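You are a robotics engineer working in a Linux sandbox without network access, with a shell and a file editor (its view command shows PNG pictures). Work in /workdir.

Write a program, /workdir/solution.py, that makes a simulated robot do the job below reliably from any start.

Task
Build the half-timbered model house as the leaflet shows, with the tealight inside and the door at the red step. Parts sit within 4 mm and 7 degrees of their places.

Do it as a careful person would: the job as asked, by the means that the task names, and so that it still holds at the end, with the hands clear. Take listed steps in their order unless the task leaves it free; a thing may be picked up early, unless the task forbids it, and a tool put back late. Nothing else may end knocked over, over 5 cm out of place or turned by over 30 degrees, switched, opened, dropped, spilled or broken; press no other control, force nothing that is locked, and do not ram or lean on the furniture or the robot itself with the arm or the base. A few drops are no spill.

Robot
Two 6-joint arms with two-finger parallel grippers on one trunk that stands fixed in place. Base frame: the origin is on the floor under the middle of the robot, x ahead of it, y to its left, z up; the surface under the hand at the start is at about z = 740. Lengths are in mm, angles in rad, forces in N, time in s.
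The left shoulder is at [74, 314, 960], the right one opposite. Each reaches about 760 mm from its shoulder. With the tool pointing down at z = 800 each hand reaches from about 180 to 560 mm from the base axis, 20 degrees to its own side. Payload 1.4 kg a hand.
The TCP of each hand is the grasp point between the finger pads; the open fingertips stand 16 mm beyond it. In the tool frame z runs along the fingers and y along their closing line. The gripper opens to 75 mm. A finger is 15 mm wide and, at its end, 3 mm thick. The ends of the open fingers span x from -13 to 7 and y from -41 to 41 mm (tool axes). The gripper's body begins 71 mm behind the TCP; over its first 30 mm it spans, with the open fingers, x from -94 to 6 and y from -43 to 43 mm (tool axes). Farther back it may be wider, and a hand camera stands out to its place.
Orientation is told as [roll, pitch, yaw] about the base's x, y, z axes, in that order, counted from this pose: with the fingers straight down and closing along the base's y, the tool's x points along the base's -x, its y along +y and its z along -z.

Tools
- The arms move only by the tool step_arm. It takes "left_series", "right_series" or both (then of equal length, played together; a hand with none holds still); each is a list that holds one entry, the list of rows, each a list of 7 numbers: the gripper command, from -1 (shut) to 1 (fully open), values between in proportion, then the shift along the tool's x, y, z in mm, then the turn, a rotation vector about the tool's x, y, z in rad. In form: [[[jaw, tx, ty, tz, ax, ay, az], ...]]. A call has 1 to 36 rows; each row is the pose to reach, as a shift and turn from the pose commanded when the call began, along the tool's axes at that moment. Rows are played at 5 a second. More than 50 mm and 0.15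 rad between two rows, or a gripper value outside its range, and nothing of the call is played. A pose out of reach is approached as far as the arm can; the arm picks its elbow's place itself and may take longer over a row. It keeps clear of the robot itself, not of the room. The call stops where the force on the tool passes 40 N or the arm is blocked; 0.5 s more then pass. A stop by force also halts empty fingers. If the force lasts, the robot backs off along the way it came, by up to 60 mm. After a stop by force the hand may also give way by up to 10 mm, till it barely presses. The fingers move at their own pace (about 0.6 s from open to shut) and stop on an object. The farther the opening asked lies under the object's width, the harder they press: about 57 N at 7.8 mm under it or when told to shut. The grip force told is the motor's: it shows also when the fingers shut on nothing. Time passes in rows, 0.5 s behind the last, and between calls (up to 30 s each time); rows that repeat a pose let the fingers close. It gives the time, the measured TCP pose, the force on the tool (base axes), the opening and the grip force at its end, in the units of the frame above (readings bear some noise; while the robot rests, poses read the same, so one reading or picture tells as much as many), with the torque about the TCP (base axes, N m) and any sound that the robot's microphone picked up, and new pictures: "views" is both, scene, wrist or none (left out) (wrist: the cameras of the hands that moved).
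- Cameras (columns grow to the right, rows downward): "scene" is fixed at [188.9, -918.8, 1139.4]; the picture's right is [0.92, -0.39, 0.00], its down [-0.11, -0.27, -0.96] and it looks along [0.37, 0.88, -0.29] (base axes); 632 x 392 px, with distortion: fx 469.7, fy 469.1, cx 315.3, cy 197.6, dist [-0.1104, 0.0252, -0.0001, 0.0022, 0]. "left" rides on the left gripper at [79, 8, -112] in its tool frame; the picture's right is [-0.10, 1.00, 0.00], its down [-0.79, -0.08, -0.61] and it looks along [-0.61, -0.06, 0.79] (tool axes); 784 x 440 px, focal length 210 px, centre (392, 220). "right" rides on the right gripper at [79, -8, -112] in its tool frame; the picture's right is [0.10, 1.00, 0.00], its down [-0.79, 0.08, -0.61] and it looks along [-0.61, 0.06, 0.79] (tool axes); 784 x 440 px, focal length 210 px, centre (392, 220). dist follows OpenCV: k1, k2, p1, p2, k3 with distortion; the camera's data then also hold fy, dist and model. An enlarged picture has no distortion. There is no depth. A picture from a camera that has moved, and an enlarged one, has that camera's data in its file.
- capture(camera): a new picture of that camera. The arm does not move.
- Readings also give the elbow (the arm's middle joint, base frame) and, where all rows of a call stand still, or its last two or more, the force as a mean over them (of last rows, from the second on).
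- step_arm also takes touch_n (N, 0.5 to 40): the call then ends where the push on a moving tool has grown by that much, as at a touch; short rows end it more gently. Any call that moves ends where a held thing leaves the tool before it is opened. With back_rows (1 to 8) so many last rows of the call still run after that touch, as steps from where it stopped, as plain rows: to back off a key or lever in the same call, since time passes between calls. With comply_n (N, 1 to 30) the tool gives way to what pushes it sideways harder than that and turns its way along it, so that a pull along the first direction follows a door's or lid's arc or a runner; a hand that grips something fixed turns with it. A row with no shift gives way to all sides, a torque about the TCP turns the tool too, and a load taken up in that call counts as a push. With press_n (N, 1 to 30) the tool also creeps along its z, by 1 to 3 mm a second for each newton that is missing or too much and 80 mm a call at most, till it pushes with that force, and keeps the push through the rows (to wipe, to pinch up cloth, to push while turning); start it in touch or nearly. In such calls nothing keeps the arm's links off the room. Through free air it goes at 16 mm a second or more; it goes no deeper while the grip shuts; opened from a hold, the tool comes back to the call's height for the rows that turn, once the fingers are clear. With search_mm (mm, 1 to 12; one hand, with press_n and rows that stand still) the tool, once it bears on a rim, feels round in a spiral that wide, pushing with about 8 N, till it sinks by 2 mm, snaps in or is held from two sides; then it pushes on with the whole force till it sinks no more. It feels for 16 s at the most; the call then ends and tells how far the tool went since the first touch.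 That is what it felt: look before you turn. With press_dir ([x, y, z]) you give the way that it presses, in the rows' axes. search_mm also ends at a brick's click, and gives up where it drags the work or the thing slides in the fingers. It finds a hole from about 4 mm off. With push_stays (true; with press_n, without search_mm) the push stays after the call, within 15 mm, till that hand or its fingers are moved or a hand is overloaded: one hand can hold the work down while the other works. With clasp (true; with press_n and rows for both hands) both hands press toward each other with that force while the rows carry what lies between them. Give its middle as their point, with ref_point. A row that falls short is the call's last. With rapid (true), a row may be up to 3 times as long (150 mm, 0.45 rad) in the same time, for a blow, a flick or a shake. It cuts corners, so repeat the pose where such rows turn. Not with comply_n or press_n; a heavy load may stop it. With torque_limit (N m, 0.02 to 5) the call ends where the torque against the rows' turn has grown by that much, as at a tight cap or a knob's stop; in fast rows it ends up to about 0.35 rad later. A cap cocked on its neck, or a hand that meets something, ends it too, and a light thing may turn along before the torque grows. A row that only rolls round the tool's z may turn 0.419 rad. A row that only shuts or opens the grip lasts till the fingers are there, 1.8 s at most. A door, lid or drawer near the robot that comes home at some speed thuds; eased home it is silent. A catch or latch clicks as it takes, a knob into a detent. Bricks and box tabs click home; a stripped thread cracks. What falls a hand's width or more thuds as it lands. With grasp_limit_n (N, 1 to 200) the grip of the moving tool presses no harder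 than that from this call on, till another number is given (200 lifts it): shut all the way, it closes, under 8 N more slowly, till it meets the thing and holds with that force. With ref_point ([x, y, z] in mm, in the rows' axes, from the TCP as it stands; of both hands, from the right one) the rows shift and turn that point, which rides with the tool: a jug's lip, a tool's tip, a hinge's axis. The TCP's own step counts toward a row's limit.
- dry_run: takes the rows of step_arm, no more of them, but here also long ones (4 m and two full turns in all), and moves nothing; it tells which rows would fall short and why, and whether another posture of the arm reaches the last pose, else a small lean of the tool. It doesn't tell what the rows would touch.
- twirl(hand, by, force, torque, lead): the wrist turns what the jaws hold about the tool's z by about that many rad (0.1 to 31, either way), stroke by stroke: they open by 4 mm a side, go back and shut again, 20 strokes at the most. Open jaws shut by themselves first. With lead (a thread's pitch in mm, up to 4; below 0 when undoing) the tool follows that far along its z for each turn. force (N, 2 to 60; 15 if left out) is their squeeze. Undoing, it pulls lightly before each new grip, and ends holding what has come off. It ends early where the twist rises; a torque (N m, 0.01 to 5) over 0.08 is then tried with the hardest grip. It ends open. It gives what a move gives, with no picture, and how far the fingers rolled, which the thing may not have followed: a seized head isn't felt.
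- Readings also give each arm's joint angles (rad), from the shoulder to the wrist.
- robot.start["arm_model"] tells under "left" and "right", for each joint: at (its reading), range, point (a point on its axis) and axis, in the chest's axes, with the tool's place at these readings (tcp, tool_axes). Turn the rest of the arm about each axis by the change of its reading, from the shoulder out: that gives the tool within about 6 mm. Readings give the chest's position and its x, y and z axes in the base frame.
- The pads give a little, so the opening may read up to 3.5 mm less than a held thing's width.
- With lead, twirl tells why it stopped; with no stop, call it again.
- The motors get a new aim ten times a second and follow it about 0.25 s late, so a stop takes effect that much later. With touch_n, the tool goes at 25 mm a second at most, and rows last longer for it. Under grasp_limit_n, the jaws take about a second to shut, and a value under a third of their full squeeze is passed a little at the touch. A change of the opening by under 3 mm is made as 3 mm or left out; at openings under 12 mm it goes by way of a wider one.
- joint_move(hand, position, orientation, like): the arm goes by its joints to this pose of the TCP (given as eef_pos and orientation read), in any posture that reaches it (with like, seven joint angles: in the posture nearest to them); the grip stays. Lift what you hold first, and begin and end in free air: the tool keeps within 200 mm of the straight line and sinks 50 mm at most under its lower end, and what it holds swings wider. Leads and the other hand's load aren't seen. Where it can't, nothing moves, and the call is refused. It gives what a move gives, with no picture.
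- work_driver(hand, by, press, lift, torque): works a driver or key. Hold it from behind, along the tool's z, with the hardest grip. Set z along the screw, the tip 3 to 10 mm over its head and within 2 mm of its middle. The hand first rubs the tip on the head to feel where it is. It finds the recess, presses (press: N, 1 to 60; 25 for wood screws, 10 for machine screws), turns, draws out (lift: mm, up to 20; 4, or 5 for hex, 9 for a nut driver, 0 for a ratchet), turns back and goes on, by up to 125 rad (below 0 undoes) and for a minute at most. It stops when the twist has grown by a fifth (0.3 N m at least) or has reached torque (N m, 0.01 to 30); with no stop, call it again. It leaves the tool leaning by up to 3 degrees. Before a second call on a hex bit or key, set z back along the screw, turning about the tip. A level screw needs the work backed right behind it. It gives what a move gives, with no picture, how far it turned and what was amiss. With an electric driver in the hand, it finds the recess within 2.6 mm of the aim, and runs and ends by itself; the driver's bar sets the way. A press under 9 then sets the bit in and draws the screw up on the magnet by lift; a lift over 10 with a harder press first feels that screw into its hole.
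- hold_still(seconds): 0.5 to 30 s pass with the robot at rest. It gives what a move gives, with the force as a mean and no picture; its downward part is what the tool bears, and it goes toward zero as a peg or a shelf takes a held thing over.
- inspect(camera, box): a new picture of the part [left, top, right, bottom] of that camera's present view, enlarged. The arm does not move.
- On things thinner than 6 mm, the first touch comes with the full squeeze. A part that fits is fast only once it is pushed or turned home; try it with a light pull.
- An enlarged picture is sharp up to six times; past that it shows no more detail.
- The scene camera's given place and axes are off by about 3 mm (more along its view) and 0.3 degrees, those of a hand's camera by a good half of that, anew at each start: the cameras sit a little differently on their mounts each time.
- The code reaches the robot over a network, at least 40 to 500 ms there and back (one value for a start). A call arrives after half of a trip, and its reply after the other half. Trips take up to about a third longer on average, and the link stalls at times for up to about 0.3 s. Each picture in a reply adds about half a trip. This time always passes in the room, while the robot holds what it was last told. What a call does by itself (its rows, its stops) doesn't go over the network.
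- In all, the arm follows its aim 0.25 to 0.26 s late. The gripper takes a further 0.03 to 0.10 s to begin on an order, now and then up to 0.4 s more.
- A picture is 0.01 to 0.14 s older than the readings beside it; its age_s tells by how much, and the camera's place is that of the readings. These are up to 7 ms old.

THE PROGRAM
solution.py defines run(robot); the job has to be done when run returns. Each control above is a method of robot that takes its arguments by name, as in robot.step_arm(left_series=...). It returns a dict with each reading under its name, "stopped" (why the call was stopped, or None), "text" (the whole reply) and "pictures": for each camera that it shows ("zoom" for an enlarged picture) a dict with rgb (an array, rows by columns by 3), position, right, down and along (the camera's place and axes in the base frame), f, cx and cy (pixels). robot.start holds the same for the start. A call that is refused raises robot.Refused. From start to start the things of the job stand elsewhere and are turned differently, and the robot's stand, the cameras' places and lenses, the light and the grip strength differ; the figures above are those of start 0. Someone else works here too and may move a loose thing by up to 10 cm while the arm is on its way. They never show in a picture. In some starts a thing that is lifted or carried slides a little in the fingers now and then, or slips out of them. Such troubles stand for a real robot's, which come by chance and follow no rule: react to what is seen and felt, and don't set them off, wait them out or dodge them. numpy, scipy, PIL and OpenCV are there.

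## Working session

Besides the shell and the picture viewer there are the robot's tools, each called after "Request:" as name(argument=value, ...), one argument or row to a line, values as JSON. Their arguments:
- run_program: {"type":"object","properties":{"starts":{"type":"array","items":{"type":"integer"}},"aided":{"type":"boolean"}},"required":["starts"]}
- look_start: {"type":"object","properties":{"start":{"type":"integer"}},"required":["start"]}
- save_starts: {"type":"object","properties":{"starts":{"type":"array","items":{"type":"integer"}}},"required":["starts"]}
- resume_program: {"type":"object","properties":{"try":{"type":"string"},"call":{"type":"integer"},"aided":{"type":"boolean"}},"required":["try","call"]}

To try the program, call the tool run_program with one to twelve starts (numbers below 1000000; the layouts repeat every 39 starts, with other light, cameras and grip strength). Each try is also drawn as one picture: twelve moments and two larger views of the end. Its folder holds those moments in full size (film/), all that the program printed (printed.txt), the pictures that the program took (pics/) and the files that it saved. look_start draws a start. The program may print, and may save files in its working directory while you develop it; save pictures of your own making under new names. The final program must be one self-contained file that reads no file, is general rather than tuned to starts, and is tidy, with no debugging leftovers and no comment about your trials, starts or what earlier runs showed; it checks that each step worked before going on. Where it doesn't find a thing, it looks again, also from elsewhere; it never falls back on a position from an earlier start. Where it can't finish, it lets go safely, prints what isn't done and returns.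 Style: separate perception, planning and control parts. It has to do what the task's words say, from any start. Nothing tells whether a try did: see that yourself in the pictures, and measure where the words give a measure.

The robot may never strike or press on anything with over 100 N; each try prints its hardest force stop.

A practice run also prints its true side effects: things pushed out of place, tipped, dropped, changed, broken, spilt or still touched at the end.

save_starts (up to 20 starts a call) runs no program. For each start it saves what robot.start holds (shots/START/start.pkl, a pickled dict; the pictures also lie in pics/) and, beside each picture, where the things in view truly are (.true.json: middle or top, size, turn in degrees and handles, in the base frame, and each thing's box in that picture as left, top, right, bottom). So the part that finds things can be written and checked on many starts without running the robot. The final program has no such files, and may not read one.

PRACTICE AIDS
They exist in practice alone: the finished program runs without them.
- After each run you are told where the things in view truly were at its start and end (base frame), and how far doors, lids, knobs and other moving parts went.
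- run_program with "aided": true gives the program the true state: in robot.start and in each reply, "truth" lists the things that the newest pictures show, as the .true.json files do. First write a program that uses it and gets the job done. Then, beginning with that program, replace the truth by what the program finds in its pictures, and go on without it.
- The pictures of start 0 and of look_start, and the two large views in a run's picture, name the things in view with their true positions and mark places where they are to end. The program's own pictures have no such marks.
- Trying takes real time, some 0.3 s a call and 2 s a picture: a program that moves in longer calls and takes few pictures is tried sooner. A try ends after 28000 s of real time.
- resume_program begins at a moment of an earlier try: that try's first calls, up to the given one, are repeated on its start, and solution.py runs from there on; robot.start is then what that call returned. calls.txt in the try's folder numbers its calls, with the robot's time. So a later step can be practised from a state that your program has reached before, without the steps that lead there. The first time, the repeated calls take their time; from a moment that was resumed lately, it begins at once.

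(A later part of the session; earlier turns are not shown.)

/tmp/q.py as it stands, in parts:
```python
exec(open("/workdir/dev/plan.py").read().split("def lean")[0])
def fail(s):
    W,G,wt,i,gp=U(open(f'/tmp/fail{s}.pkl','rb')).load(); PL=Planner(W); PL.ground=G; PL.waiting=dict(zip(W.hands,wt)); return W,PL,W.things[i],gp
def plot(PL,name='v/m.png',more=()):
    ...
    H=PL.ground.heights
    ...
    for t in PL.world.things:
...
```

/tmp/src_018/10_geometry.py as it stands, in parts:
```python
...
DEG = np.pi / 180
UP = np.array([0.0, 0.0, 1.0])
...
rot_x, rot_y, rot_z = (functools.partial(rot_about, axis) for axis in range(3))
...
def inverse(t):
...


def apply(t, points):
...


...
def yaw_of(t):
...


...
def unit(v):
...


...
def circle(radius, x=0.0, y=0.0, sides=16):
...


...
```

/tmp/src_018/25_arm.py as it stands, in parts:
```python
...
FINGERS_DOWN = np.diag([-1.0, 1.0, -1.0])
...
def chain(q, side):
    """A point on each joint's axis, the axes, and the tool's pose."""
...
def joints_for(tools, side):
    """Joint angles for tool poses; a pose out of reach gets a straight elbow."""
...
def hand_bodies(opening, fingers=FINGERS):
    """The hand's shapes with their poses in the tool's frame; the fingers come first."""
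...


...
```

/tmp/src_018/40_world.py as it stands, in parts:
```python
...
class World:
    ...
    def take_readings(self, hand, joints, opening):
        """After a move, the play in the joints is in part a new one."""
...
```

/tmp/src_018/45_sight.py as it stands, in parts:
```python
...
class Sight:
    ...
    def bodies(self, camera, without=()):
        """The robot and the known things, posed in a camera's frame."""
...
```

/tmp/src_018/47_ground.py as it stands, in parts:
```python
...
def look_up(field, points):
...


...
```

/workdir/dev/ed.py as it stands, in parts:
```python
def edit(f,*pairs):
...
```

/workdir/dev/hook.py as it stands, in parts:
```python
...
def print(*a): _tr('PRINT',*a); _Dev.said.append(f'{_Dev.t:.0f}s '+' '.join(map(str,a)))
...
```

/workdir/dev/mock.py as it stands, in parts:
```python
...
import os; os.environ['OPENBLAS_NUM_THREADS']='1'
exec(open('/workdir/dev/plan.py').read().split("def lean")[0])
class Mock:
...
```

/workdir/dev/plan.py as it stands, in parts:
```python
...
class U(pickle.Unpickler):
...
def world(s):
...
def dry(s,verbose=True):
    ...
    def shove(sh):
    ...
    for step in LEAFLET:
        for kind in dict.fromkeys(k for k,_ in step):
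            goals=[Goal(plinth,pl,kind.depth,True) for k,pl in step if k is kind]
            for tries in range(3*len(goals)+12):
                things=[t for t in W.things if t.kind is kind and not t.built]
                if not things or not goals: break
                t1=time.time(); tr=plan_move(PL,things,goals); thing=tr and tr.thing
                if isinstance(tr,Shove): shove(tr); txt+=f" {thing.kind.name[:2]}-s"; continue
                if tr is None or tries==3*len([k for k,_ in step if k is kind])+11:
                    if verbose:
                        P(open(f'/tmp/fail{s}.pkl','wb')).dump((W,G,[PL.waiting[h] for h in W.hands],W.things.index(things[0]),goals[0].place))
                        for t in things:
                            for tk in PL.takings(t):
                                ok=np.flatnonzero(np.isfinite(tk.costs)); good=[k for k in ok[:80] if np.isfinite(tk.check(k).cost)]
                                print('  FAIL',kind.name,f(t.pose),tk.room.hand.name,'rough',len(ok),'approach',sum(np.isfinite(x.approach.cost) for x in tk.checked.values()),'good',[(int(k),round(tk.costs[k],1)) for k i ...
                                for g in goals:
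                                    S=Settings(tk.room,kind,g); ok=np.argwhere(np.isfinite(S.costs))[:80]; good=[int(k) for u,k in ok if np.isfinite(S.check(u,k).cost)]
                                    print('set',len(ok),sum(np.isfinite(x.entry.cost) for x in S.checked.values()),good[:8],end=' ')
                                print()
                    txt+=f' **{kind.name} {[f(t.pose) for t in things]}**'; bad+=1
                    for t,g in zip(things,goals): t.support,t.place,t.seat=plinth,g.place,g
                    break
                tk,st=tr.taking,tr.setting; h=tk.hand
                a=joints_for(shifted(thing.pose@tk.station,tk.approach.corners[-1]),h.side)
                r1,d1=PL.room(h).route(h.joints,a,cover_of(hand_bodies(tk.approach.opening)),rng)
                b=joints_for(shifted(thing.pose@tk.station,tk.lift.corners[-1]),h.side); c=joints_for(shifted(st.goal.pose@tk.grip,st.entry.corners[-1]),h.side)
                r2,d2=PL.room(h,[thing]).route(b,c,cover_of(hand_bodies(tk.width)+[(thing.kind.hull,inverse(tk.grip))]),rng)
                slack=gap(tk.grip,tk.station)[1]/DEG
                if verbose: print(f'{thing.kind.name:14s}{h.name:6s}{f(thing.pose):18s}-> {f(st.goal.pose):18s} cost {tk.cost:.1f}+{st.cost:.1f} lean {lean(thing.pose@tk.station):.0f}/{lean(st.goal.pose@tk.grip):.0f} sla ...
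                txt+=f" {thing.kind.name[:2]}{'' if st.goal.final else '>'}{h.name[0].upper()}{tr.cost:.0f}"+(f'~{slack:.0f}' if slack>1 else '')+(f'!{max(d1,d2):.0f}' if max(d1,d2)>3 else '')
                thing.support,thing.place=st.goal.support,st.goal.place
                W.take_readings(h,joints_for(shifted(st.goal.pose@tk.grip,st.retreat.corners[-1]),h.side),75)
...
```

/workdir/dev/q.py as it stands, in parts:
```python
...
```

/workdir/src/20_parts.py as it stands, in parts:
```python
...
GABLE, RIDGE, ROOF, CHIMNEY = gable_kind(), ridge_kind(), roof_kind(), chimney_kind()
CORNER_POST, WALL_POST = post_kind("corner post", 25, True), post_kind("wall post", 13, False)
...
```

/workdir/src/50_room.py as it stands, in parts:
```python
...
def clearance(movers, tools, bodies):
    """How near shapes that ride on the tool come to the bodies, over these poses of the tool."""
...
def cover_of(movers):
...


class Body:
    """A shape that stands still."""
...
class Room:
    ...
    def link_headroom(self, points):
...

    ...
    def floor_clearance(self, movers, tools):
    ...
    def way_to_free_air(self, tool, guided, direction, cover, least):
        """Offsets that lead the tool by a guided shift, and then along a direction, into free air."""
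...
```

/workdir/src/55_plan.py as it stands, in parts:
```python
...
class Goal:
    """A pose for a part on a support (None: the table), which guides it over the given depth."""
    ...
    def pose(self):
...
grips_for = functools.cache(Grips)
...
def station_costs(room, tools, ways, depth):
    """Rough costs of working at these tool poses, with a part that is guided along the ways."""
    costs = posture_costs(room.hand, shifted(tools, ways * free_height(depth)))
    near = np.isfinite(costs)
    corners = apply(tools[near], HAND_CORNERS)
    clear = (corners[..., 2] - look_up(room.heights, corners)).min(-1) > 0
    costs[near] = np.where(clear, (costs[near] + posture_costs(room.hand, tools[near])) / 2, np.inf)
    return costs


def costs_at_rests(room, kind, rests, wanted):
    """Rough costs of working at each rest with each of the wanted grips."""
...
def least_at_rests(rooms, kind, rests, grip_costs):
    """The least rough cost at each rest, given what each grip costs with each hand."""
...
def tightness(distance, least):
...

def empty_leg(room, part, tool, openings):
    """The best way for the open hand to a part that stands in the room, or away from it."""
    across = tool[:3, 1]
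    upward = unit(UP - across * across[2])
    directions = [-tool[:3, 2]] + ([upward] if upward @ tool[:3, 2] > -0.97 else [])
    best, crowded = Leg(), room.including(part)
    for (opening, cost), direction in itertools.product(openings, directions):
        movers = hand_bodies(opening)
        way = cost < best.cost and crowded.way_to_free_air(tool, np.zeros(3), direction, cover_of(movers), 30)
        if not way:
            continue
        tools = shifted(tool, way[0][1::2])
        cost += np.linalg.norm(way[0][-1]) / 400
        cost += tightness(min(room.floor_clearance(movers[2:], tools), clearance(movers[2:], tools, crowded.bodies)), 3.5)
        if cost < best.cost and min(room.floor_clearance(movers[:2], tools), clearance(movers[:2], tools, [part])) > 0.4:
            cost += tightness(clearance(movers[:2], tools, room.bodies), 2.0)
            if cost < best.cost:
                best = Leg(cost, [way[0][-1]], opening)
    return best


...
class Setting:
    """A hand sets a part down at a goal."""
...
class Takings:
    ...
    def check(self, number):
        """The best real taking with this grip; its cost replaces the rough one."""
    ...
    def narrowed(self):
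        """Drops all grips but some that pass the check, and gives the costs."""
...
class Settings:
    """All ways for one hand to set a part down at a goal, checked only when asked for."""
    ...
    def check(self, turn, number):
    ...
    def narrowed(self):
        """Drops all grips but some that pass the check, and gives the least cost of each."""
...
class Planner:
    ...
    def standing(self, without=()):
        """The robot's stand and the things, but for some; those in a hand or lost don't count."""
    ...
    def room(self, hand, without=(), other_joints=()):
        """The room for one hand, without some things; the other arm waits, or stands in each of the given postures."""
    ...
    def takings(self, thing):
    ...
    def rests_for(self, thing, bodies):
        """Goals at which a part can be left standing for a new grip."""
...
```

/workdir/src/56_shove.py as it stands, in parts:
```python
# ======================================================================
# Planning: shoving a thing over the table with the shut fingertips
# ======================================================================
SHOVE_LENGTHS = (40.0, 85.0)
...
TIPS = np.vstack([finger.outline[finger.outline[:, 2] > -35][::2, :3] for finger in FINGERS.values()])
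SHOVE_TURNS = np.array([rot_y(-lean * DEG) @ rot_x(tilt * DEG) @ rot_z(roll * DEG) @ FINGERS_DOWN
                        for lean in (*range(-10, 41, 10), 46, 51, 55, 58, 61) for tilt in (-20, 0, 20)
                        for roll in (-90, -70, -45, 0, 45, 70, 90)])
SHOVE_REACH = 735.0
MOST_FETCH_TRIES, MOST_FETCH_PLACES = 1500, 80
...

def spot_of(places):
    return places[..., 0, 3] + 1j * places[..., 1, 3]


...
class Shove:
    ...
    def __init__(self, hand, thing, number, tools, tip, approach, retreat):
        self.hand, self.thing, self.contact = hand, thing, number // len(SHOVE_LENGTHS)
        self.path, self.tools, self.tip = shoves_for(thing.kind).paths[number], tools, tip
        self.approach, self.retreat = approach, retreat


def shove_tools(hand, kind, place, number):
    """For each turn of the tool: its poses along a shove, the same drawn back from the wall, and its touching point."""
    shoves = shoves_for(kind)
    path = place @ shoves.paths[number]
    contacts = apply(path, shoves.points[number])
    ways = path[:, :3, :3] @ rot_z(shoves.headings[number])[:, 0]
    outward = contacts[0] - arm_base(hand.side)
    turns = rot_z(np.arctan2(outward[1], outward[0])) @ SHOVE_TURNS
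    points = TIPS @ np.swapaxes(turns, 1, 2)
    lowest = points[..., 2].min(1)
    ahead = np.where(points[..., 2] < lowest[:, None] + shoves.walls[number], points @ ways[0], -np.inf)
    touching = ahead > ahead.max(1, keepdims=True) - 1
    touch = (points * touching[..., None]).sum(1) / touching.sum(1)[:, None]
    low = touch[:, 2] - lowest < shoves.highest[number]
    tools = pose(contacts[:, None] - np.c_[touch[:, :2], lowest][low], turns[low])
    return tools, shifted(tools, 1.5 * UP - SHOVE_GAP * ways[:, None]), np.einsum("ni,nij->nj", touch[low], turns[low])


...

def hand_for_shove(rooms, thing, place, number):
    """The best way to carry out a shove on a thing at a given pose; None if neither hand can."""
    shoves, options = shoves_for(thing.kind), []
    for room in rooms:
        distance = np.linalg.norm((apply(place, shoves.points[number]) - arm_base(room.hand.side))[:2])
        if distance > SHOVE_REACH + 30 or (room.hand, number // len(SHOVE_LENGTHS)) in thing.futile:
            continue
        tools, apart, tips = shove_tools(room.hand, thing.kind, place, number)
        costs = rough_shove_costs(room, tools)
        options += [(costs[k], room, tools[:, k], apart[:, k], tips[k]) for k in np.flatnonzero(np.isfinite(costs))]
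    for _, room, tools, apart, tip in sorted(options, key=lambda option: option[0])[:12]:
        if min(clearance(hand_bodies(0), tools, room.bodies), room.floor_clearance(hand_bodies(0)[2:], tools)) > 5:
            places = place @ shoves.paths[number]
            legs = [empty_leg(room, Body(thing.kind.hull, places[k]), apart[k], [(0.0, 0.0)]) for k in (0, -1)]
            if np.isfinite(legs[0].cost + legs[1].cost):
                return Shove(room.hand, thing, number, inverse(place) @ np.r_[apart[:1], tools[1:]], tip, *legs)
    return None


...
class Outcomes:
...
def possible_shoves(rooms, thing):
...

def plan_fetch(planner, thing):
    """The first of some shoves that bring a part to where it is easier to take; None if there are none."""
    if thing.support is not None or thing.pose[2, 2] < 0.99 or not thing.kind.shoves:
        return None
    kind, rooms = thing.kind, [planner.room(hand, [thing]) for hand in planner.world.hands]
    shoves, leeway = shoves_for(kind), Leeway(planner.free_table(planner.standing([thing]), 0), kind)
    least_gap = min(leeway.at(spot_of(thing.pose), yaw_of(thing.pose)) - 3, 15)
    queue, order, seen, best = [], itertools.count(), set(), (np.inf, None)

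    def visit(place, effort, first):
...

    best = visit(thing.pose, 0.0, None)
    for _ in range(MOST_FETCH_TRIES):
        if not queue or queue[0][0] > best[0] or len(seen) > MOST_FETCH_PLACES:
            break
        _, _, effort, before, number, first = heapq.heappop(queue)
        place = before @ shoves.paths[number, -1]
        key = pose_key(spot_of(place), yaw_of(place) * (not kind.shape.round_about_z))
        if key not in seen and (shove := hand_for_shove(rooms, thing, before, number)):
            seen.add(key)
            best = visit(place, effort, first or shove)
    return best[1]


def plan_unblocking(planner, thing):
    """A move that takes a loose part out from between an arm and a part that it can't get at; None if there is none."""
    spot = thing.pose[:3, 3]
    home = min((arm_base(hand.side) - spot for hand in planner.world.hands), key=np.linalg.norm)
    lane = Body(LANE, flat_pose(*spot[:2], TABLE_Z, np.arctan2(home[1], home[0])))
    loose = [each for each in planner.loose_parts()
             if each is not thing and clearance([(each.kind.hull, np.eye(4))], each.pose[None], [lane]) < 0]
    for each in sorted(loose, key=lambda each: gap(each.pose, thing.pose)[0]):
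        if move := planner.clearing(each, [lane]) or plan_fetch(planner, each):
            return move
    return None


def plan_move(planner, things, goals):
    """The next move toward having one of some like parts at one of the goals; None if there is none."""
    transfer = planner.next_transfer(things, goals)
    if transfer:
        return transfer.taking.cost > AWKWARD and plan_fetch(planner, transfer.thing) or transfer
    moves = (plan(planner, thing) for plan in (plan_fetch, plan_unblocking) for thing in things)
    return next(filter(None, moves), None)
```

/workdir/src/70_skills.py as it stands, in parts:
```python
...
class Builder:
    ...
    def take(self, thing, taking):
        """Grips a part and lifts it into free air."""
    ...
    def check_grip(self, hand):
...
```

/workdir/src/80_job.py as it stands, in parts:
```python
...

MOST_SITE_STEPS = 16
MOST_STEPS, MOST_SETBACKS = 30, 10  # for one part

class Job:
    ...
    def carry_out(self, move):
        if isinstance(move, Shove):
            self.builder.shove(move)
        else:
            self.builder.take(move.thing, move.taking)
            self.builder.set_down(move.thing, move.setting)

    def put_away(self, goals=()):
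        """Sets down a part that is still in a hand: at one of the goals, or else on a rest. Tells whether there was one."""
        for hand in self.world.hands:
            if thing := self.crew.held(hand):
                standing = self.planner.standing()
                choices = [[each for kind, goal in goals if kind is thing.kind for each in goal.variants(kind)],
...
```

```bash
cd /workdir; cat > /tmp/t.py <<'E'
exec(open('/workdir/dev/q.py').read())
fp=lambda p:'(%.0f,%.0f,%.0f y%.0f)'%(*p[:3,3],yaw_of(p)/DEG)
for s in (20,):
    W,PL,t,gp=fail(s); goal=Goal(W.things[0],gp,ROOF.depth,True)
    tk=PL.takings(t); kind=ROOF; rests=PL.rests_for(t,PL.standing([t])); grips=grips_for(kind); rooms=[e.room for e in tk]
    finals=[Settings(r,kind,goal) for r in rooms]
    a=[e.narrowed() for e in tk]; b=[e.narrowed()+grips.costs for e in finals]
    there=least_at_rests(rooms,kind,rests,a); on=least_at_rests(rooms,kind,rests,b)
    plain = np.hstack([costs_at_rests(room, kind, rests, grips.plain) + grips.costs[grips.plain] / 2 for room in rooms])
    print(np.flatnonzero(grips.plain)); print((plain + on[:, None]).min(0).round(1)); print((plain + there[:, None]).min(0).round(1))
    print([fp(rests[k].pose) for k in np.flatnonzero(np.isfinite(on))][:50:3]); print([fp(rests[k].pose) for k in np.flatnonzero(np.isfinite(there))][:60:3])
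    im=plot(PL)
    for r in rests: cv2.circle(im,(int(650-r.pose[1,3]),int(950-r.pose[0,3])),1,(0,0,255))
    cv2.imwrite('v/m.png',cv2.resize(im,None,fx=.6,fy=.6,interpolation=cv2.INTER_AREA))
E
python3 /tmp/t.py; cat src/57_site.py
```

```text
[ 2  6  8 10 12 14 18 23 27 29 31 33 35 39]
[inf 1.9 2.7 inf inf inf inf inf inf inf inf inf inf inf inf 2.  1.7 1.6 1.8 2.2 inf inf 2.2 1.8 1.7 1.9 2.1 inf]
[inf inf inf inf inf 4.1 inf inf 1.5 2.3 inf inf inf inf inf 1.8 1.4 1.3 1.4 1.7 inf inf 1.6 1.3 1.2 1.4 1.8 inf]
['(520,-206,745 y13)', '(590,-89,745 y24)', '(597,-142,745 y40)', '(512,-120,745 y76)', '(624,401,745 y83)', '(573,-161,745 y47)', '(581,-135,745 y76)', '(504,-127,745 y75)', '(651,-28,745 y62)', '(592,-138,745 y28)', '(566,-79,745 y101)', '(470,-174,745 y-2)', '(580,-116,745 y61)', '(568,-160,745 y34)', '(533,-183,745 y10)', '(524,-154,745 y64)', '(439,-192,745 y-11)']
['(517,-133,745 y-173)', '(564,-145,745 y-123)', '(384,-161,745 y-132)', '(650,393,745 y-83)', '(523,-112,745 y-179)', '(659,-91,745 y-126)', '(563,-98,745 y-170)', '(578,-128,745 y-148)', '(425,-166,745 y157)', '(533,-73,745 y-164)', '(522,-165,745 y-136)', '(545,-147,745 y-128)', '(553,-185,745 y-140)', '(654,398,745 y-32)', '(600,-50,745 y-138)', '(627,392,745 y-98)', '(517,-179,745 y-118)', '(596,-112,745 y-95)', '(546,-96,745 y-94)', '(563,-153,745 y-131)']
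# ======================================================================
# Planning: where the house is built, and where the cameras look from
# ======================================================================

HOUSE_ROOM = Shape([block(-115, 115, -90, 90, 0, 245, WOOD)])
DEMANDING = (PLASTER_PANEL, BRICK_PANEL, WINDOW_PANEL, DOOR_PANEL, FRAME, GABLE, RIDGE, ROOF)
CLEARING_COST = 3.0


@functools.cache
def seat_tools(kind):
    """For each seat of a kind: the grips with which the hand clears the house, and their tool poses over the seat."""
    grips, bodies, out = grips_for(kind), [], []
    for step in LEAFLET:
        bodies += [Body(each.hull, place) for each, place in step]
        for seat in (place for each, place in step if each is kind):
            others = [body for body in bodies if body.place is not seat]
            ways = [(number, seat @ turn @ grips.tools[number]) for turn in kind.turns for number in np.flatnonzero(grips.usual)]
            numbers, tools = zip(*(way for way in ways
                                   if clearance(hand_bodies(grips.widths[way[0]] + 11), way[1][None], others) > 3))
            out.append((np.array(numbers), shifted(np.array(tools), seat[:3, 2] * (45 if kind is ROOF else free_height(kind.depth)))))
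    return out


def site_costs(planner, sites):
    """How hard the house would be to build with the plinth at each site."""
    total = np.zeros(len(sites))
    for kind in DEMANDING:
        things = [thing for thing in planner.world.things if thing.kind is kind and thing.known]
        grips = grips_for(kind)
        over_table = apply(grips.tools, HAND_CORNERS)[..., 2].min(1) + kind.stand > 6
        anew = np.where(over_table, grips.costs + 2 * REGRASP_COST, np.inf)
        costs = np.full((len(sites), len(seat_tools(kind)), len(things)), 25.0)
        for hand, takings in zip(planner.world.hands, zip(*map(planner.takings, things))):
            rests = things[0].support is None or any(np.isfinite(each.costs).any() for each in takings)
            taking = np.array([np.minimum(each.costs, anew if rests else np.inf) for each in takings])
            for seat, (numbers, tools) in enumerate(seat_tools(kind)):
                setting = posture_costs(hand, sites[:, None] @ tools, 0.03)
                costs[:, seat] = np.minimum(costs[:, seat], (1.5 * setting[:, None] + taking[:, numbers]).min(-1))
        total += [matrix[linear_sum_assignment(matrix)].sum() for matrix in costs]
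    return total


def best_sites(planner, plinth, shoves, without):
    """Some of the sites that shoves lead to, the best first: each with its cost, its first shove and the way there."""
    leeway = Leeway(planner.free_table(planner.standing([plinth] + without), 25), PLINTH)
    outcomes = Outcomes(plinth, leeway, np.array(list(shoves), int), 7,
                        lambda spots: (spots.real < max(450, plinth.pose[0, 3] + 20)) & (np.abs(spots.imag - 30) < 220))
    efforts = outcomes.efforts + np.maximum(45 - outcomes.gaps, 0) / 12
    luck = np.random.default_rng(0).gumbel(size=len(efforts))
    tried = np.r_[0, np.argsort(0.7 * efforts + np.abs(outcomes.places[:, 0, 3] - 310) / 25 - luck)[:250]]
    totals = efforts[tried] + site_costs(planner, outcomes.places[tried]) - 1.0 * (tried == 0)
    return [(totals[k], shoves.get(outcomes.routes[tried[k], 0]), outcomes.sweep(tried[k])) for k in np.argsort(totals)[:40]]


def plan_site(planner, plinth):
    """The next step toward a site where the arms reach the whole house: a shove, a transfer that clears the way, or None."""
    shoves = possible_shoves([planner.room(hand, [plinth]) for hand in planner.world.hands], plinth)
    cost, shove, sweep = best_sites(planner, plinth, shoves, [])[0]
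    loose = planner.loose_parts()
    options = []
    for free_cost, _, way in best_sites(planner, plinth, shoves, loose):
        in_the_way = [thing for thing in loose
                      if clearance([(PLINTH.hull, np.eye(4))], way[1:], [Body(thing.kind.hull, thing.pose)]) < NEAR] if len(way) > 1 else []
        if in_the_way:
            options.append((free_cost + CLEARING_COST * len(in_the_way), in_the_way, way))
    for free_cost, in_the_way, way in sorted(options, key=lambda option: option[0])[:3]:
        kept_free = [Body(PLINTH.hull, place) for place in way] + [Body(HOUSE_ROOM, way[-1])]
        transfer = free_cost < cost and planner.clearing(in_the_way[0], kept_free)
        if transfer:
            return transfer, way[-1]
    return shove, sweep[-1]


def viewpoint(room, cover, target, distance, elevation, rng, penalty):
    """Joint angles from which the hand's camera has a view of a point; the penalty judges joints and camera places."""
    hand, count = room.hand, 5000
    distances = distance * rng.uniform(0.8, 1.3, count)
    elevations = np.clip(elevation + rng.normal(0, 0.2, count), 0.25, 1.5)
    aside = rng.uniform((-0.6, 0.3), (0.6, 0.55), (count, 2))  # of the point in the picture, away from the fingers
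    toward = rot_z(rng.uniform(-np.pi, np.pi, count)) @ rot_y(np.pi / 2 + elevations)
    turns = toward @ rot_z(np.pi / 2 + rng.normal(0, 0.7, count)) @ rot_y(aside[:, 0]) @ rot_x(-aside[:, 1])
    cameras = target - toward[:, :, 2] * distances[:, None]
    q = joints_for(pose(cameras, turns) @ inverse(hand.camera.place), hand.side)
    costs = 3 * np.log(distances / distance) ** 2 + 3 * (elevations - elevation) ** 2 + 0.3 * (q[:, 4] - np.pi / 2) ** 2
    near = joint_room(q) > 0.2
    q, costs = q[near], costs[near]
    costs += np.linalg.norm((q - hand.joints) * JOINT_WEIGHTS, axis=1) / 1500 + penalty(q, cameras[near])
    best = np.argsort(costs)[:250]
    best = best[room.headroom(q[best], cover) > 25] if len(best) else best
    return q[best[0]] if len(best) else None


def waiting_joints(room, house, rng):
    """A posture out of the other arm's way, with the house in view."""
    side = room.hand.side

    def in_the_way(q, _):
        points, _, tools = chain(q, side)
        spots = np.concatenate([points[:, 2:5], apply(tools, HAND_CORNERS), tools[:, None, :3, 3]], 1)
        return np.maximum(300 + side * spots[..., 1].T, 0).max(0) / 30 + np.maximum(tools[:, 0, 3] - 380, 0) / 100

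    return viewpoint(room, cover_of(hand_bodies(FULL_OPENING)), apply(house, (0, 0, 125)), 450, 30 * DEG, rng, in_the_way)


def watching_joints(room, points, face, screens, rng):
    """A posture with a view of some points, along a given line and past some bodies.

    None if the present one will do, or there is none.
    """
    hand, spot = room.hand, points.mean(0)

    def poorness(_, cameras):
        hidden = [np.any([body.shape.cast(apply(body.back, point), (cameras - point) @ body.place[:3, :3])[0] < 1
                          for body in screens], 0) for point in points]
        crossing = np.maximum(hand.side * (cameras[:, 1] - spot[1]) + 100, 0)
        return 8 * np.maximum(0.55 - np.abs(unit(spot - cameras) @ face), 0) + 4 * np.mean(hidden, 0) + crossing / 150

    across, down, along = apply(inverse(hand.camera.pose), spot)
    present = poorness(None, hand.camera.pose[None, :3, 3])[0] if abs(across) < 1.5 * along and 0.1 < -down / along < 0.9 else np.inf
    joints = None if present < 1.6 else viewpoint(room, cover_of(hand_bodies(FULL_OPENING)), spot, 420, 30 * DEG, rng, poorness)
    if joints is None or poorness(None, (forward(joints, hand.side) @ hand.camera.place)[None, :3, 3])[0] > present - 0.5:
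        return None
    return joints
```

```bash
cd /workdir; cp -r src /tmp/src_019pre; sed -n 62,99p src/25_arm.py; grep -n "probes\|outline\b" src/10_geometry.py | head; python3 - <<'E'
exec(open('dev/ed.py').read())
edit('src/55_plan.py',("""    clear = (corners[..., 2] - look_up(room.heights, corners)).min(-1) > 0
""","""    clear = (corners[..., 2] - look_up(room.heights, corners)).min(-1) > 0
    clear &= room.link_headroom(chain(joints_for(tools[near], room.hand.side), room.hand.side)[0]) > -8
"""),
('''def empty_leg(room, part, tool, openings):
    """The best way for the open hand to a part that stands in the room, or away from it."""
    across = tool[:3, 1]
    upward = unit(UP - across * across[2])
''','''def empty_leg(room, part, tool, openings, stick=()):
    """The best way for the hand, bare or with a stick, to a part that stands in the room, or away from it."""
    across = tool[:3, 1]
    upward = UP if stick else unit(UP - across * across[2])
'''),
("""        movers = hand_bodies(opening)
        way = cost < best.cost and crowded.way_to_free_air(tool, np.zeros(3), direction, cover_of(movers), 30)
""","""        bodies = hand_bodies(opening)
        ends, rest = bodies[:2] + list(stick), bodies[2:]
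        way = cost < best.cost and crowded.way_to_free_air(tool, np.zeros(3), direction, cover_of(ends + rest), 30)
"""),
("""        cost += tightness(min(room.floor_clearance(movers[2:], tools), clearance(movers[2:], tools, crowded.bodies)), 3.5)
        if cost < best.cost and min(room.floor_clearance(movers[:2], tools), clearance(movers[:2], tools, [part])) > 0.4:
            cost += tightness(clearance(movers[:2], tools, room.bodies), 2.0)
""","""        cost += tightness(min(room.floor_clearance(rest, tools), clearance(rest, tools, crowded.bodies)), 3.5)
        if cost < best.cost and min(room.floor_clearance(ends, tools), clearance(ends, tools, [part])) > 0.4:
            cost += tightness(clearance(ends, tools, room.bodies), 2.0)
"""))
edit('src/56_shove.py',
("# Planning: shoving a thing over the table with the shut fingertips","# Planning: shoving a thing over the table, with the shut fingertips or with a stick"),
("""SHOVE_TURNS = np.array([rot_y(-lean * DEG) @ rot_x(tilt * DEG) @ rot_z(roll * DEG) @ FINGERS_DOWN
                        for lean in (*range(-10, 41, 10), 46, 51, 55, 58, 61) for tilt in (-20, 0, 20)
                        for roll in (-90, -70, -45, 0, 45, 70, 90)])
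""",""),
("""def spot_of(places):""",'''class Pusher:
    """What shoves: the shut fingertips of either hand, or the foot of a post that one hand holds as a stick."""

    def __init__(self, hand=None, kind=None, place=None):
        self.hand, self.stick = hand, [(kind.hull, place)] if hand else []
        self.tips = np.vstack([TIPS] + [apply(inner, shape.probes) for shape, inner in self.stick])
        self.reach = SHOVE_REACH + (120 if hand else 30)
        leans = range(0, 91, 10) if hand else (*range(-10, 41, 10), 46, 51, 55, 58, 61)
        self.turns = np.array([rot_y(-lean * DEG) @ rot_x(tilt * DEG) @ rot_z(roll * DEG) @ FINGERS_DOWN
                               for lean in leans for tilt in (-20, 0, 20) for roll in (-90, -70, -45, 0, 45, 70, 90)])


FINGERTIPS = Pusher()


def spot_of(places):'''),
("        self.approach, self.retreat = approach, retreat\n","        self.approach, self.retreat, self.cost = approach, retreat, np.inf\n"),
("def shove_tools(hand, kind, place, number):","def shove_tools(hand, pusher, kind, place, number):"),
("""@ SHOVE_TURNS
    points = TIPS @""","""@ pusher.turns
    points = pusher.tips @"""),
("def hand_for_shove(rooms, thing, place, number):","def hand_for_shove(rooms, thing, place, number, pusher=FINGERTIPS):"),
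("""        if distance > SHOVE_REACH + 30 or (room.hand, number // len(SHOVE_LENGTHS)) in thing.futile:
            continue
        tools, apart, tips = shove_tools(room.hand, thing.kind, place, number)
""","""        futile = (room.hand, number // len(SHOVE_LENGTHS)) in thing.futile
        if distance > pusher.reach or futile or pusher.hand not in (None, room.hand):
            continue
        tools, apart, tips = shove_tools(room.hand, pusher, thing.kind, place, number)
"""),
("""        if min(clearance(hand_bodies(0), tools, room.bodies), room.floor_clearance(hand_bodies(0)[2:], tools)) > 5:
            places = place @ shoves.paths[number]
            legs = [empty_leg(room, Body(thing.kind.hull, places[k]), apart[k], [(0.0, 0.0)]) for k in (0, -1)]
""","""        movers = hand_bodies(0) + pusher.stick
        if min(clearance(movers, tools, room.bodies), room.floor_clearance(movers[2:], tools)) > 5:
            places = place @ shoves.paths[number]
            legs = [empty_leg(room, Body(thing.kind.hull, places[k]), apart[k], [(0.0, 0.0)], pusher.stick) for k in (0, -1)]
"""),
("def plan_fetch(planner, thing):","def plan_fetch(planner, thing, pusher=FINGERTIPS):"),
("(shove := hand_for_shove(rooms, thing, before, number)):","(shove := hand_for_shove(rooms, thing, before, number, pusher)):"),
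("""            best = visit(place, effort, first or shove)
    return best[1]
""","""            best = visit(place, effort, first or shove)
    if best[1]:
        best[1].cost = best[0]
    return best[1]


class Raking:
    \"\"\"A hand takes a post, and shoves a part with it.\"\"\"

    def __init__(self, thing, post, taking):
        self.thing, self.post, self.taking = thing, post, taking


def plan_raking(planner, thing):
    \"\"\"How to bring a part nearer that the fingers can't get at; None if no post helps.\"\"\"
    grips, ways, best = grips_for(CORNER_POST), {}, (np.inf, None)
    for post in planner.world.things:
        if post.kind is CORNER_POST and post.known and not post.built:
            for takings, number in itertools.product(planner.takings(post), np.flatnonzero(grips.plain & (grips.pads[:, 2] > 65))):
                if np.isfinite(takings.costs[number]) and np.isfinite((taking := takings.check(number)).cost):
                    ways.setdefault((taking.hand, round(taking.grip[2, 0], 2)), []).append(Raking(thing, post, taking))
    for raking in (min(alike, key=lambda each: each.taking.cost) for alike in ways.values()):
        if shove := plan_fetch(planner, thing, Pusher(raking.taking.hand, CORNER_POST, inverse(raking.taking.grip))):
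            best = min(best, (shove.cost + raking.taking.cost, raking), key=lambda each: each[0])
    return best[1]
"""),
("for plan in (plan_fetch, plan_unblocking) for","for plan in (plan_fetch, plan_raking, plan_unblocking) for"))
edit('src/80_job.py',("""            self.builder.shove(move)
        else:
""","""            self.builder.shove(move)
        elif isinstance(move, Raking):
            self.builder.take(move.post, move.taking)
            for _ in range(MOST_STROKES):
                if not (shove := plan_fetch(self.planner, move.thing, Pusher(move.taking.hand, move.post.kind, move.post.place))):
                    break
                self.builder.shove(shove)
                self.builder.check_grip(move.taking.hand)
        else:
"""),("MOST_SITE_STEPS = 16\n","MOST_SITE_STEPS, MOST_STROKES = 16, 8\n"))
edit('dev/plan.py',("""                if tr is None or""","""                if isinstance(tr,Raking):
                    pu=Pusher(tr.taking.hand,CORNER_POST,inverse(tr.taking.grip)); txt+=' rake(%.0f,%.0fs)'%(np.arcsin(tr.taking.grip[2,0])/DEG,time.time()-t1)
                    for _ in range(8):
                        if not (sh:=plan_fetch(PL,thing,pu)): break
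                        shove(sh); txt+='r'
                    continue
                if tr is None or"""),("tk,st=tr.taking,tr.setting; h=tk.hand\n","tk,st=tr.taking,tr.setting; h=tk.hand; o=[x for x in W.hands if x is not h][0]; W.take_readings(o,PL.waiting[o],75)\n"))
E
./build.sh dev/hook.py; (python3 dev/plan.py 4 > /tmp/p4.txt 2>&1; python3 dev/plan.py 20 > /tmp/p20.txt 2>&1; python3 dev/plan.py 35 > /tmp/p35.txt 2>&1 )& (python3 dev/plan.py 26 > /tmp/p26.txt 2>&1;  python3 dev/plan.py 32 > /tmp/p32.txt 2>&1); wait; for s in 4 26 32 20 35; do grep -E "tealight|FAIL|Error|\|" /tmp/p$s.txt | cut -c1-230; done
```

```text
    bend_cos = (out ** 2 + up ** 2 - UPPER_ARM ** 2 - lower ** 2) / (2 * UPPER_ARM * lower)
    bend = np.arccos(np.clip(bend_cos, -1, 1))
    shoulder = np.arctan2(out, up) - np.arctan2(lower * np.sin(bend), UPPER_ARM + lower * np.cos(bend))
    elbow = bend + np.arctan2(ELBOW_SET, FOREARM)
    return np.stack([side * swing, shoulder, elbow, pitch - shoulder - elbow - WRIST_SKEW,
                     side * tilt + np.pi / 2, side * roll], -1)


def joint_room(q):
    """How far the joints stay from the limits that they work well within (below 0: beyond)."""
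    return np.minimum(q - JOINT_LOW, JOINT_HIGH - q).min(-1)


def finger_shape(sign, grow=0.0):
    sections = [(16 + grow, -7, 7, 3), (0, -17, 7.5, 6.5), (-27, -41, 9, 13), (-48, -76, 10, 21), (-62, -96, 10, 25)]
    outlines = [rectangle(x0 - grow, x1 + grow, -sign * grow, sign * (thick + grow)) for _, x0, x1, thick in sections]
    return Shape([taper(outlines[k + 1], outlines[k], sections[k + 1][0], sections[k][0], HAND)
                  for k in range(len(sections) - 1)])


FINGERS = {sign: finger_shape(sign) for sign in (-1, 1)}
FINGER_SHADES = {sign: finger_shape(sign, 1.5) for sign in (-1, 1)}
PALM = Shape([block(-96, 10, -48, 48, -92, -62, HAND), prism(circle(30, -44, 0, 8), -167, -92, HAND),
              block(-92, -68, -25, 25, -122, -92, HAND)])
CAMERA_MOUNT = Shape([block(72, 102, -23, 23, -138, -106, HAND), block(-20, 72, -15, 15, -133, -117, HAND)])
LINK_BALL = Shape([prism(circle(45, sides=8), -45, 45, HAND)])
STAND = Shape([block(-100, 166, -435, 435, 795, 850, HAND)])


def hand_bodies(opening, fingers=FINGERS):
    """The hand's shapes with their poses in the tool's frame; the fingers come first."""
    return [(fingers[s], pose((0, s * opening / 2, 0))) for s in (-1, 1)] + [(PALM, np.eye(4)), (CAMERA_MOUNT, np.eye(4))]


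def link_balls(points):
    """Centres of balls that cover the arm between its joints, from the shoulder to the wrist."""
    shares = np.r_[np.arange(0, 2, 0.2), 2, 2.5, 3]
    return np.maximum(1 - np.abs(shares[:, None] - np.arange(4)), 0) @ points[..., 1:5, :]
131:def prism(outline, low, high, colour, axis=2):
132:    """An outline in the other two axes, drawn out along one axis."""
133:    outline = np.array(outline, float)
134:    return Solid(np.insert(outline, axis, low, 1), np.insert(outline, axis, high, 1), colour)
187:    def outline(self):
211:    def probes(self):
236:        points = np.vstack([self.corners, self.probes, self.skin[:, :3]])
263:    def outline(self):
264:        return self.gather("outline", 3)
  shove tealight left (655,111,-76) lean 20
tealight      left  (655,111,-76)     -> (320,72,145)       cost 1.5+1.3 lean 40/40 slack 0 routes 3,3 dip 0,0 0.4s 
4: (456,-27,-85)->(320,72,-94) rrl 26s | rake(0,42s)r teL3 coL0 coL0 coL0 coL0 waL0 waL0 plL1 plL1 brL1 brL1 wiL1 doL1 tiR0 gaR1 gaR8~45 riL4 roR1 roL2 chR1 80s
  shove tealight left (656,183,29) lean 30
  shove tealight left (660,131,29) lean 20
  shove tealight left (644,89,29) lean 30
  shove tealight left (624,49,29) lean 30
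tealight      right (624,49,29)       -> (316,24,50)        cost 1.4+1.1 lean 45/45 slack 0 routes 2,3 dip 0,0 1.5s 
26: (509,-25,-92)->(316,24,-9) [ti][ri]llrr 45s | te-s rake(0,83s)rrr teR3 coL0 coL0 coL0 coL0 waL0 waL0 plL1 plL1 brL1~3 brL2~3 wiL1 doL1 tiR0 gaR0 gaR0 riR0 roR2 ro>L9~45 roL0 chR0 179s
  shove tealight left (730,-80,152) lean 62
  shove tealight left (734,-125,152) lean 53
  shove tealight left (738,-166,152) lean 71
tealight      right (738,-166,152)    -> (331,58,-163)      cost 2.6+1.0 lean 50/50 slack 0 routes 2,4 dip 0,0 0.5s 
32: (574,-96,-88)->(331,58,-73) [ti]rrrrr 46s | rake(-20,9s)rrr teR4 coL0 coL0 coL0 coL0 waL0 waL0 plL1 plL1 brL0 brL1 wiL1 doL1 tiR0 gaR1 gaR6~30 riR7~45 ro>L9~45 roR1 ro-s ro-s ro>R3 roL2 chR1 79s
tealight      right (641,-66,38)      -> (359,63,46)        cost 1.2+1.1 lean 40/40 slack 0 routes 2,3 dip 0,0 1.0s 
20: (500,-78,-91)->(359,63,-73) rrrr 30s | teR2 coL0 coL0 coL0 coL0 waL0 waL0 plL1 plL1 brL1 brL3~3 wiL1 doL1 tiR0 gaR0 gaR1 riR2 ro>R1 roR0 ro>L1 ro>R0 roL2 chR1 39s
tealight      left  (652,197,-93)     -> (359,25,-156)      cost 1.3+1.1 lean 40/40 slack 0 routes 3,3 dip 0,0 1.7s 
  FAIL roof half (727,305,-174) left rough 3 approach 2 good [(66, np.float64(8.9)), (108, np.float64(9.1))] set 66 53 [8, 9, 10, 11, 12, 29, 30, 31] 
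  FAIL roof half (727,305,-174) right rough 0 approach 0 good [] set 6 6 [0, 1, 42, 43, 84, 85] 
35: (431,27,-17)->(359,25,-6) l 12s | teL2 coL0 coL0 coL0 coL0 waL0 waL0 plL1 plL1 brL0 brL1 wiL1 doL1 tiR0 gaR1 gaR4~15 riR3 roR1 **roof half ['(727,305,-174)']** ch-s chR4 25s
```

```bash
cd /workdir; cat > /tmp/t.py <<'E'
exec(open('/workdir/dev/q.py').read())
fp=lambda p:'(%.0f,%.0f,%.0f y%.0f)'%(*p[:3,3],yaw_of(p)/DEG)
for s,gs in ((35,(66,108)),):
    W,PL,t,gp=fail(s); tk=PL.takings(t); rests=PL.rests_for(t,PL.standing([t])); grips=grips_for(ROOF); room=tk[0].room
    for g in gs:
        c=costs_at_rests(room,ROOF,rests,[g])[:,0]; ks=np.argsort(c)[:np.isfinite(c).sum()]; print(len(ks))
        for k in ks[::3]:
            S=Setting(room,ROOF,rests[k],grips.tools[g],26.2); tool=rests[k].pose@grips.tools[g]; mv=hand_bodies(26.2)
            print(s,g,fp(rests[k].pose),'%.1f'%c[k],'entry %.1f retreat %.1f'%(S.entry.cost,S.retreat.cost),'floor %.1f'%room.floor_clearance(mv[2:],tool[None]),'cl %.1f'%clearance(mv[2:],tool[None],room.bodies),room.way_to_free_air(tool,3*UP,UP,cover_of(mv),10) is not None)
    rooms=[e.room for e in tk]; print(list(possible_shoves(rooms,t)))
E
python3 /tmp/t.py
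```

```text
14
35 66 (318,-247,745 y-167) 0.0 entry inf retreat inf floor 5.8 cl 10.0 False
35 66 (334,-205,745 y-129) 0.1 entry inf retreat inf floor 5.8 cl 10.0 True
35 66 (406,-201,745 y-111) 0.1 entry inf retreat inf floor 5.8 cl 10.0 True
35 66 (447,-208,745 y-104) 0.2 entry inf retreat inf floor 5.8 cl 10.0 False
35 66 (318,-232,745 y149) 0.3 entry inf retreat inf floor 5.8 cl 10.0 False
17
35 108 (318,-247,745 y-167) 0.0 entry inf retreat inf floor 7.8 cl 10.0 False
35 108 (641,93,745 y-94) 0.0 entry inf retreat inf floor 7.8 cl 3.3 True
35 108 (334,-205,745 y-129) 0.1 entry inf retreat inf floor 7.8 cl 10.0 True
35 108 (406,-201,745 y-111) 0.1 entry inf retreat inf floor 7.8 cl 10.0 True
35 108 (447,-208,745 y-104) 0.2 entry inf retreat inf floor 7.8 cl 10.0 False
35 108 (318,-232,745 y149) 0.3 entry inf retreat inf floor 7.8 cl 10.0 False
[2, 3, 4, 5, 6, 7, 18, 19, 20, 21, 22, 23, 24, 25, 26, 27, 30, 32, 33, 34, 35, 44, 45, 46, 47, 48, 49, 50, 51, 52, 53, 54, 55]
```

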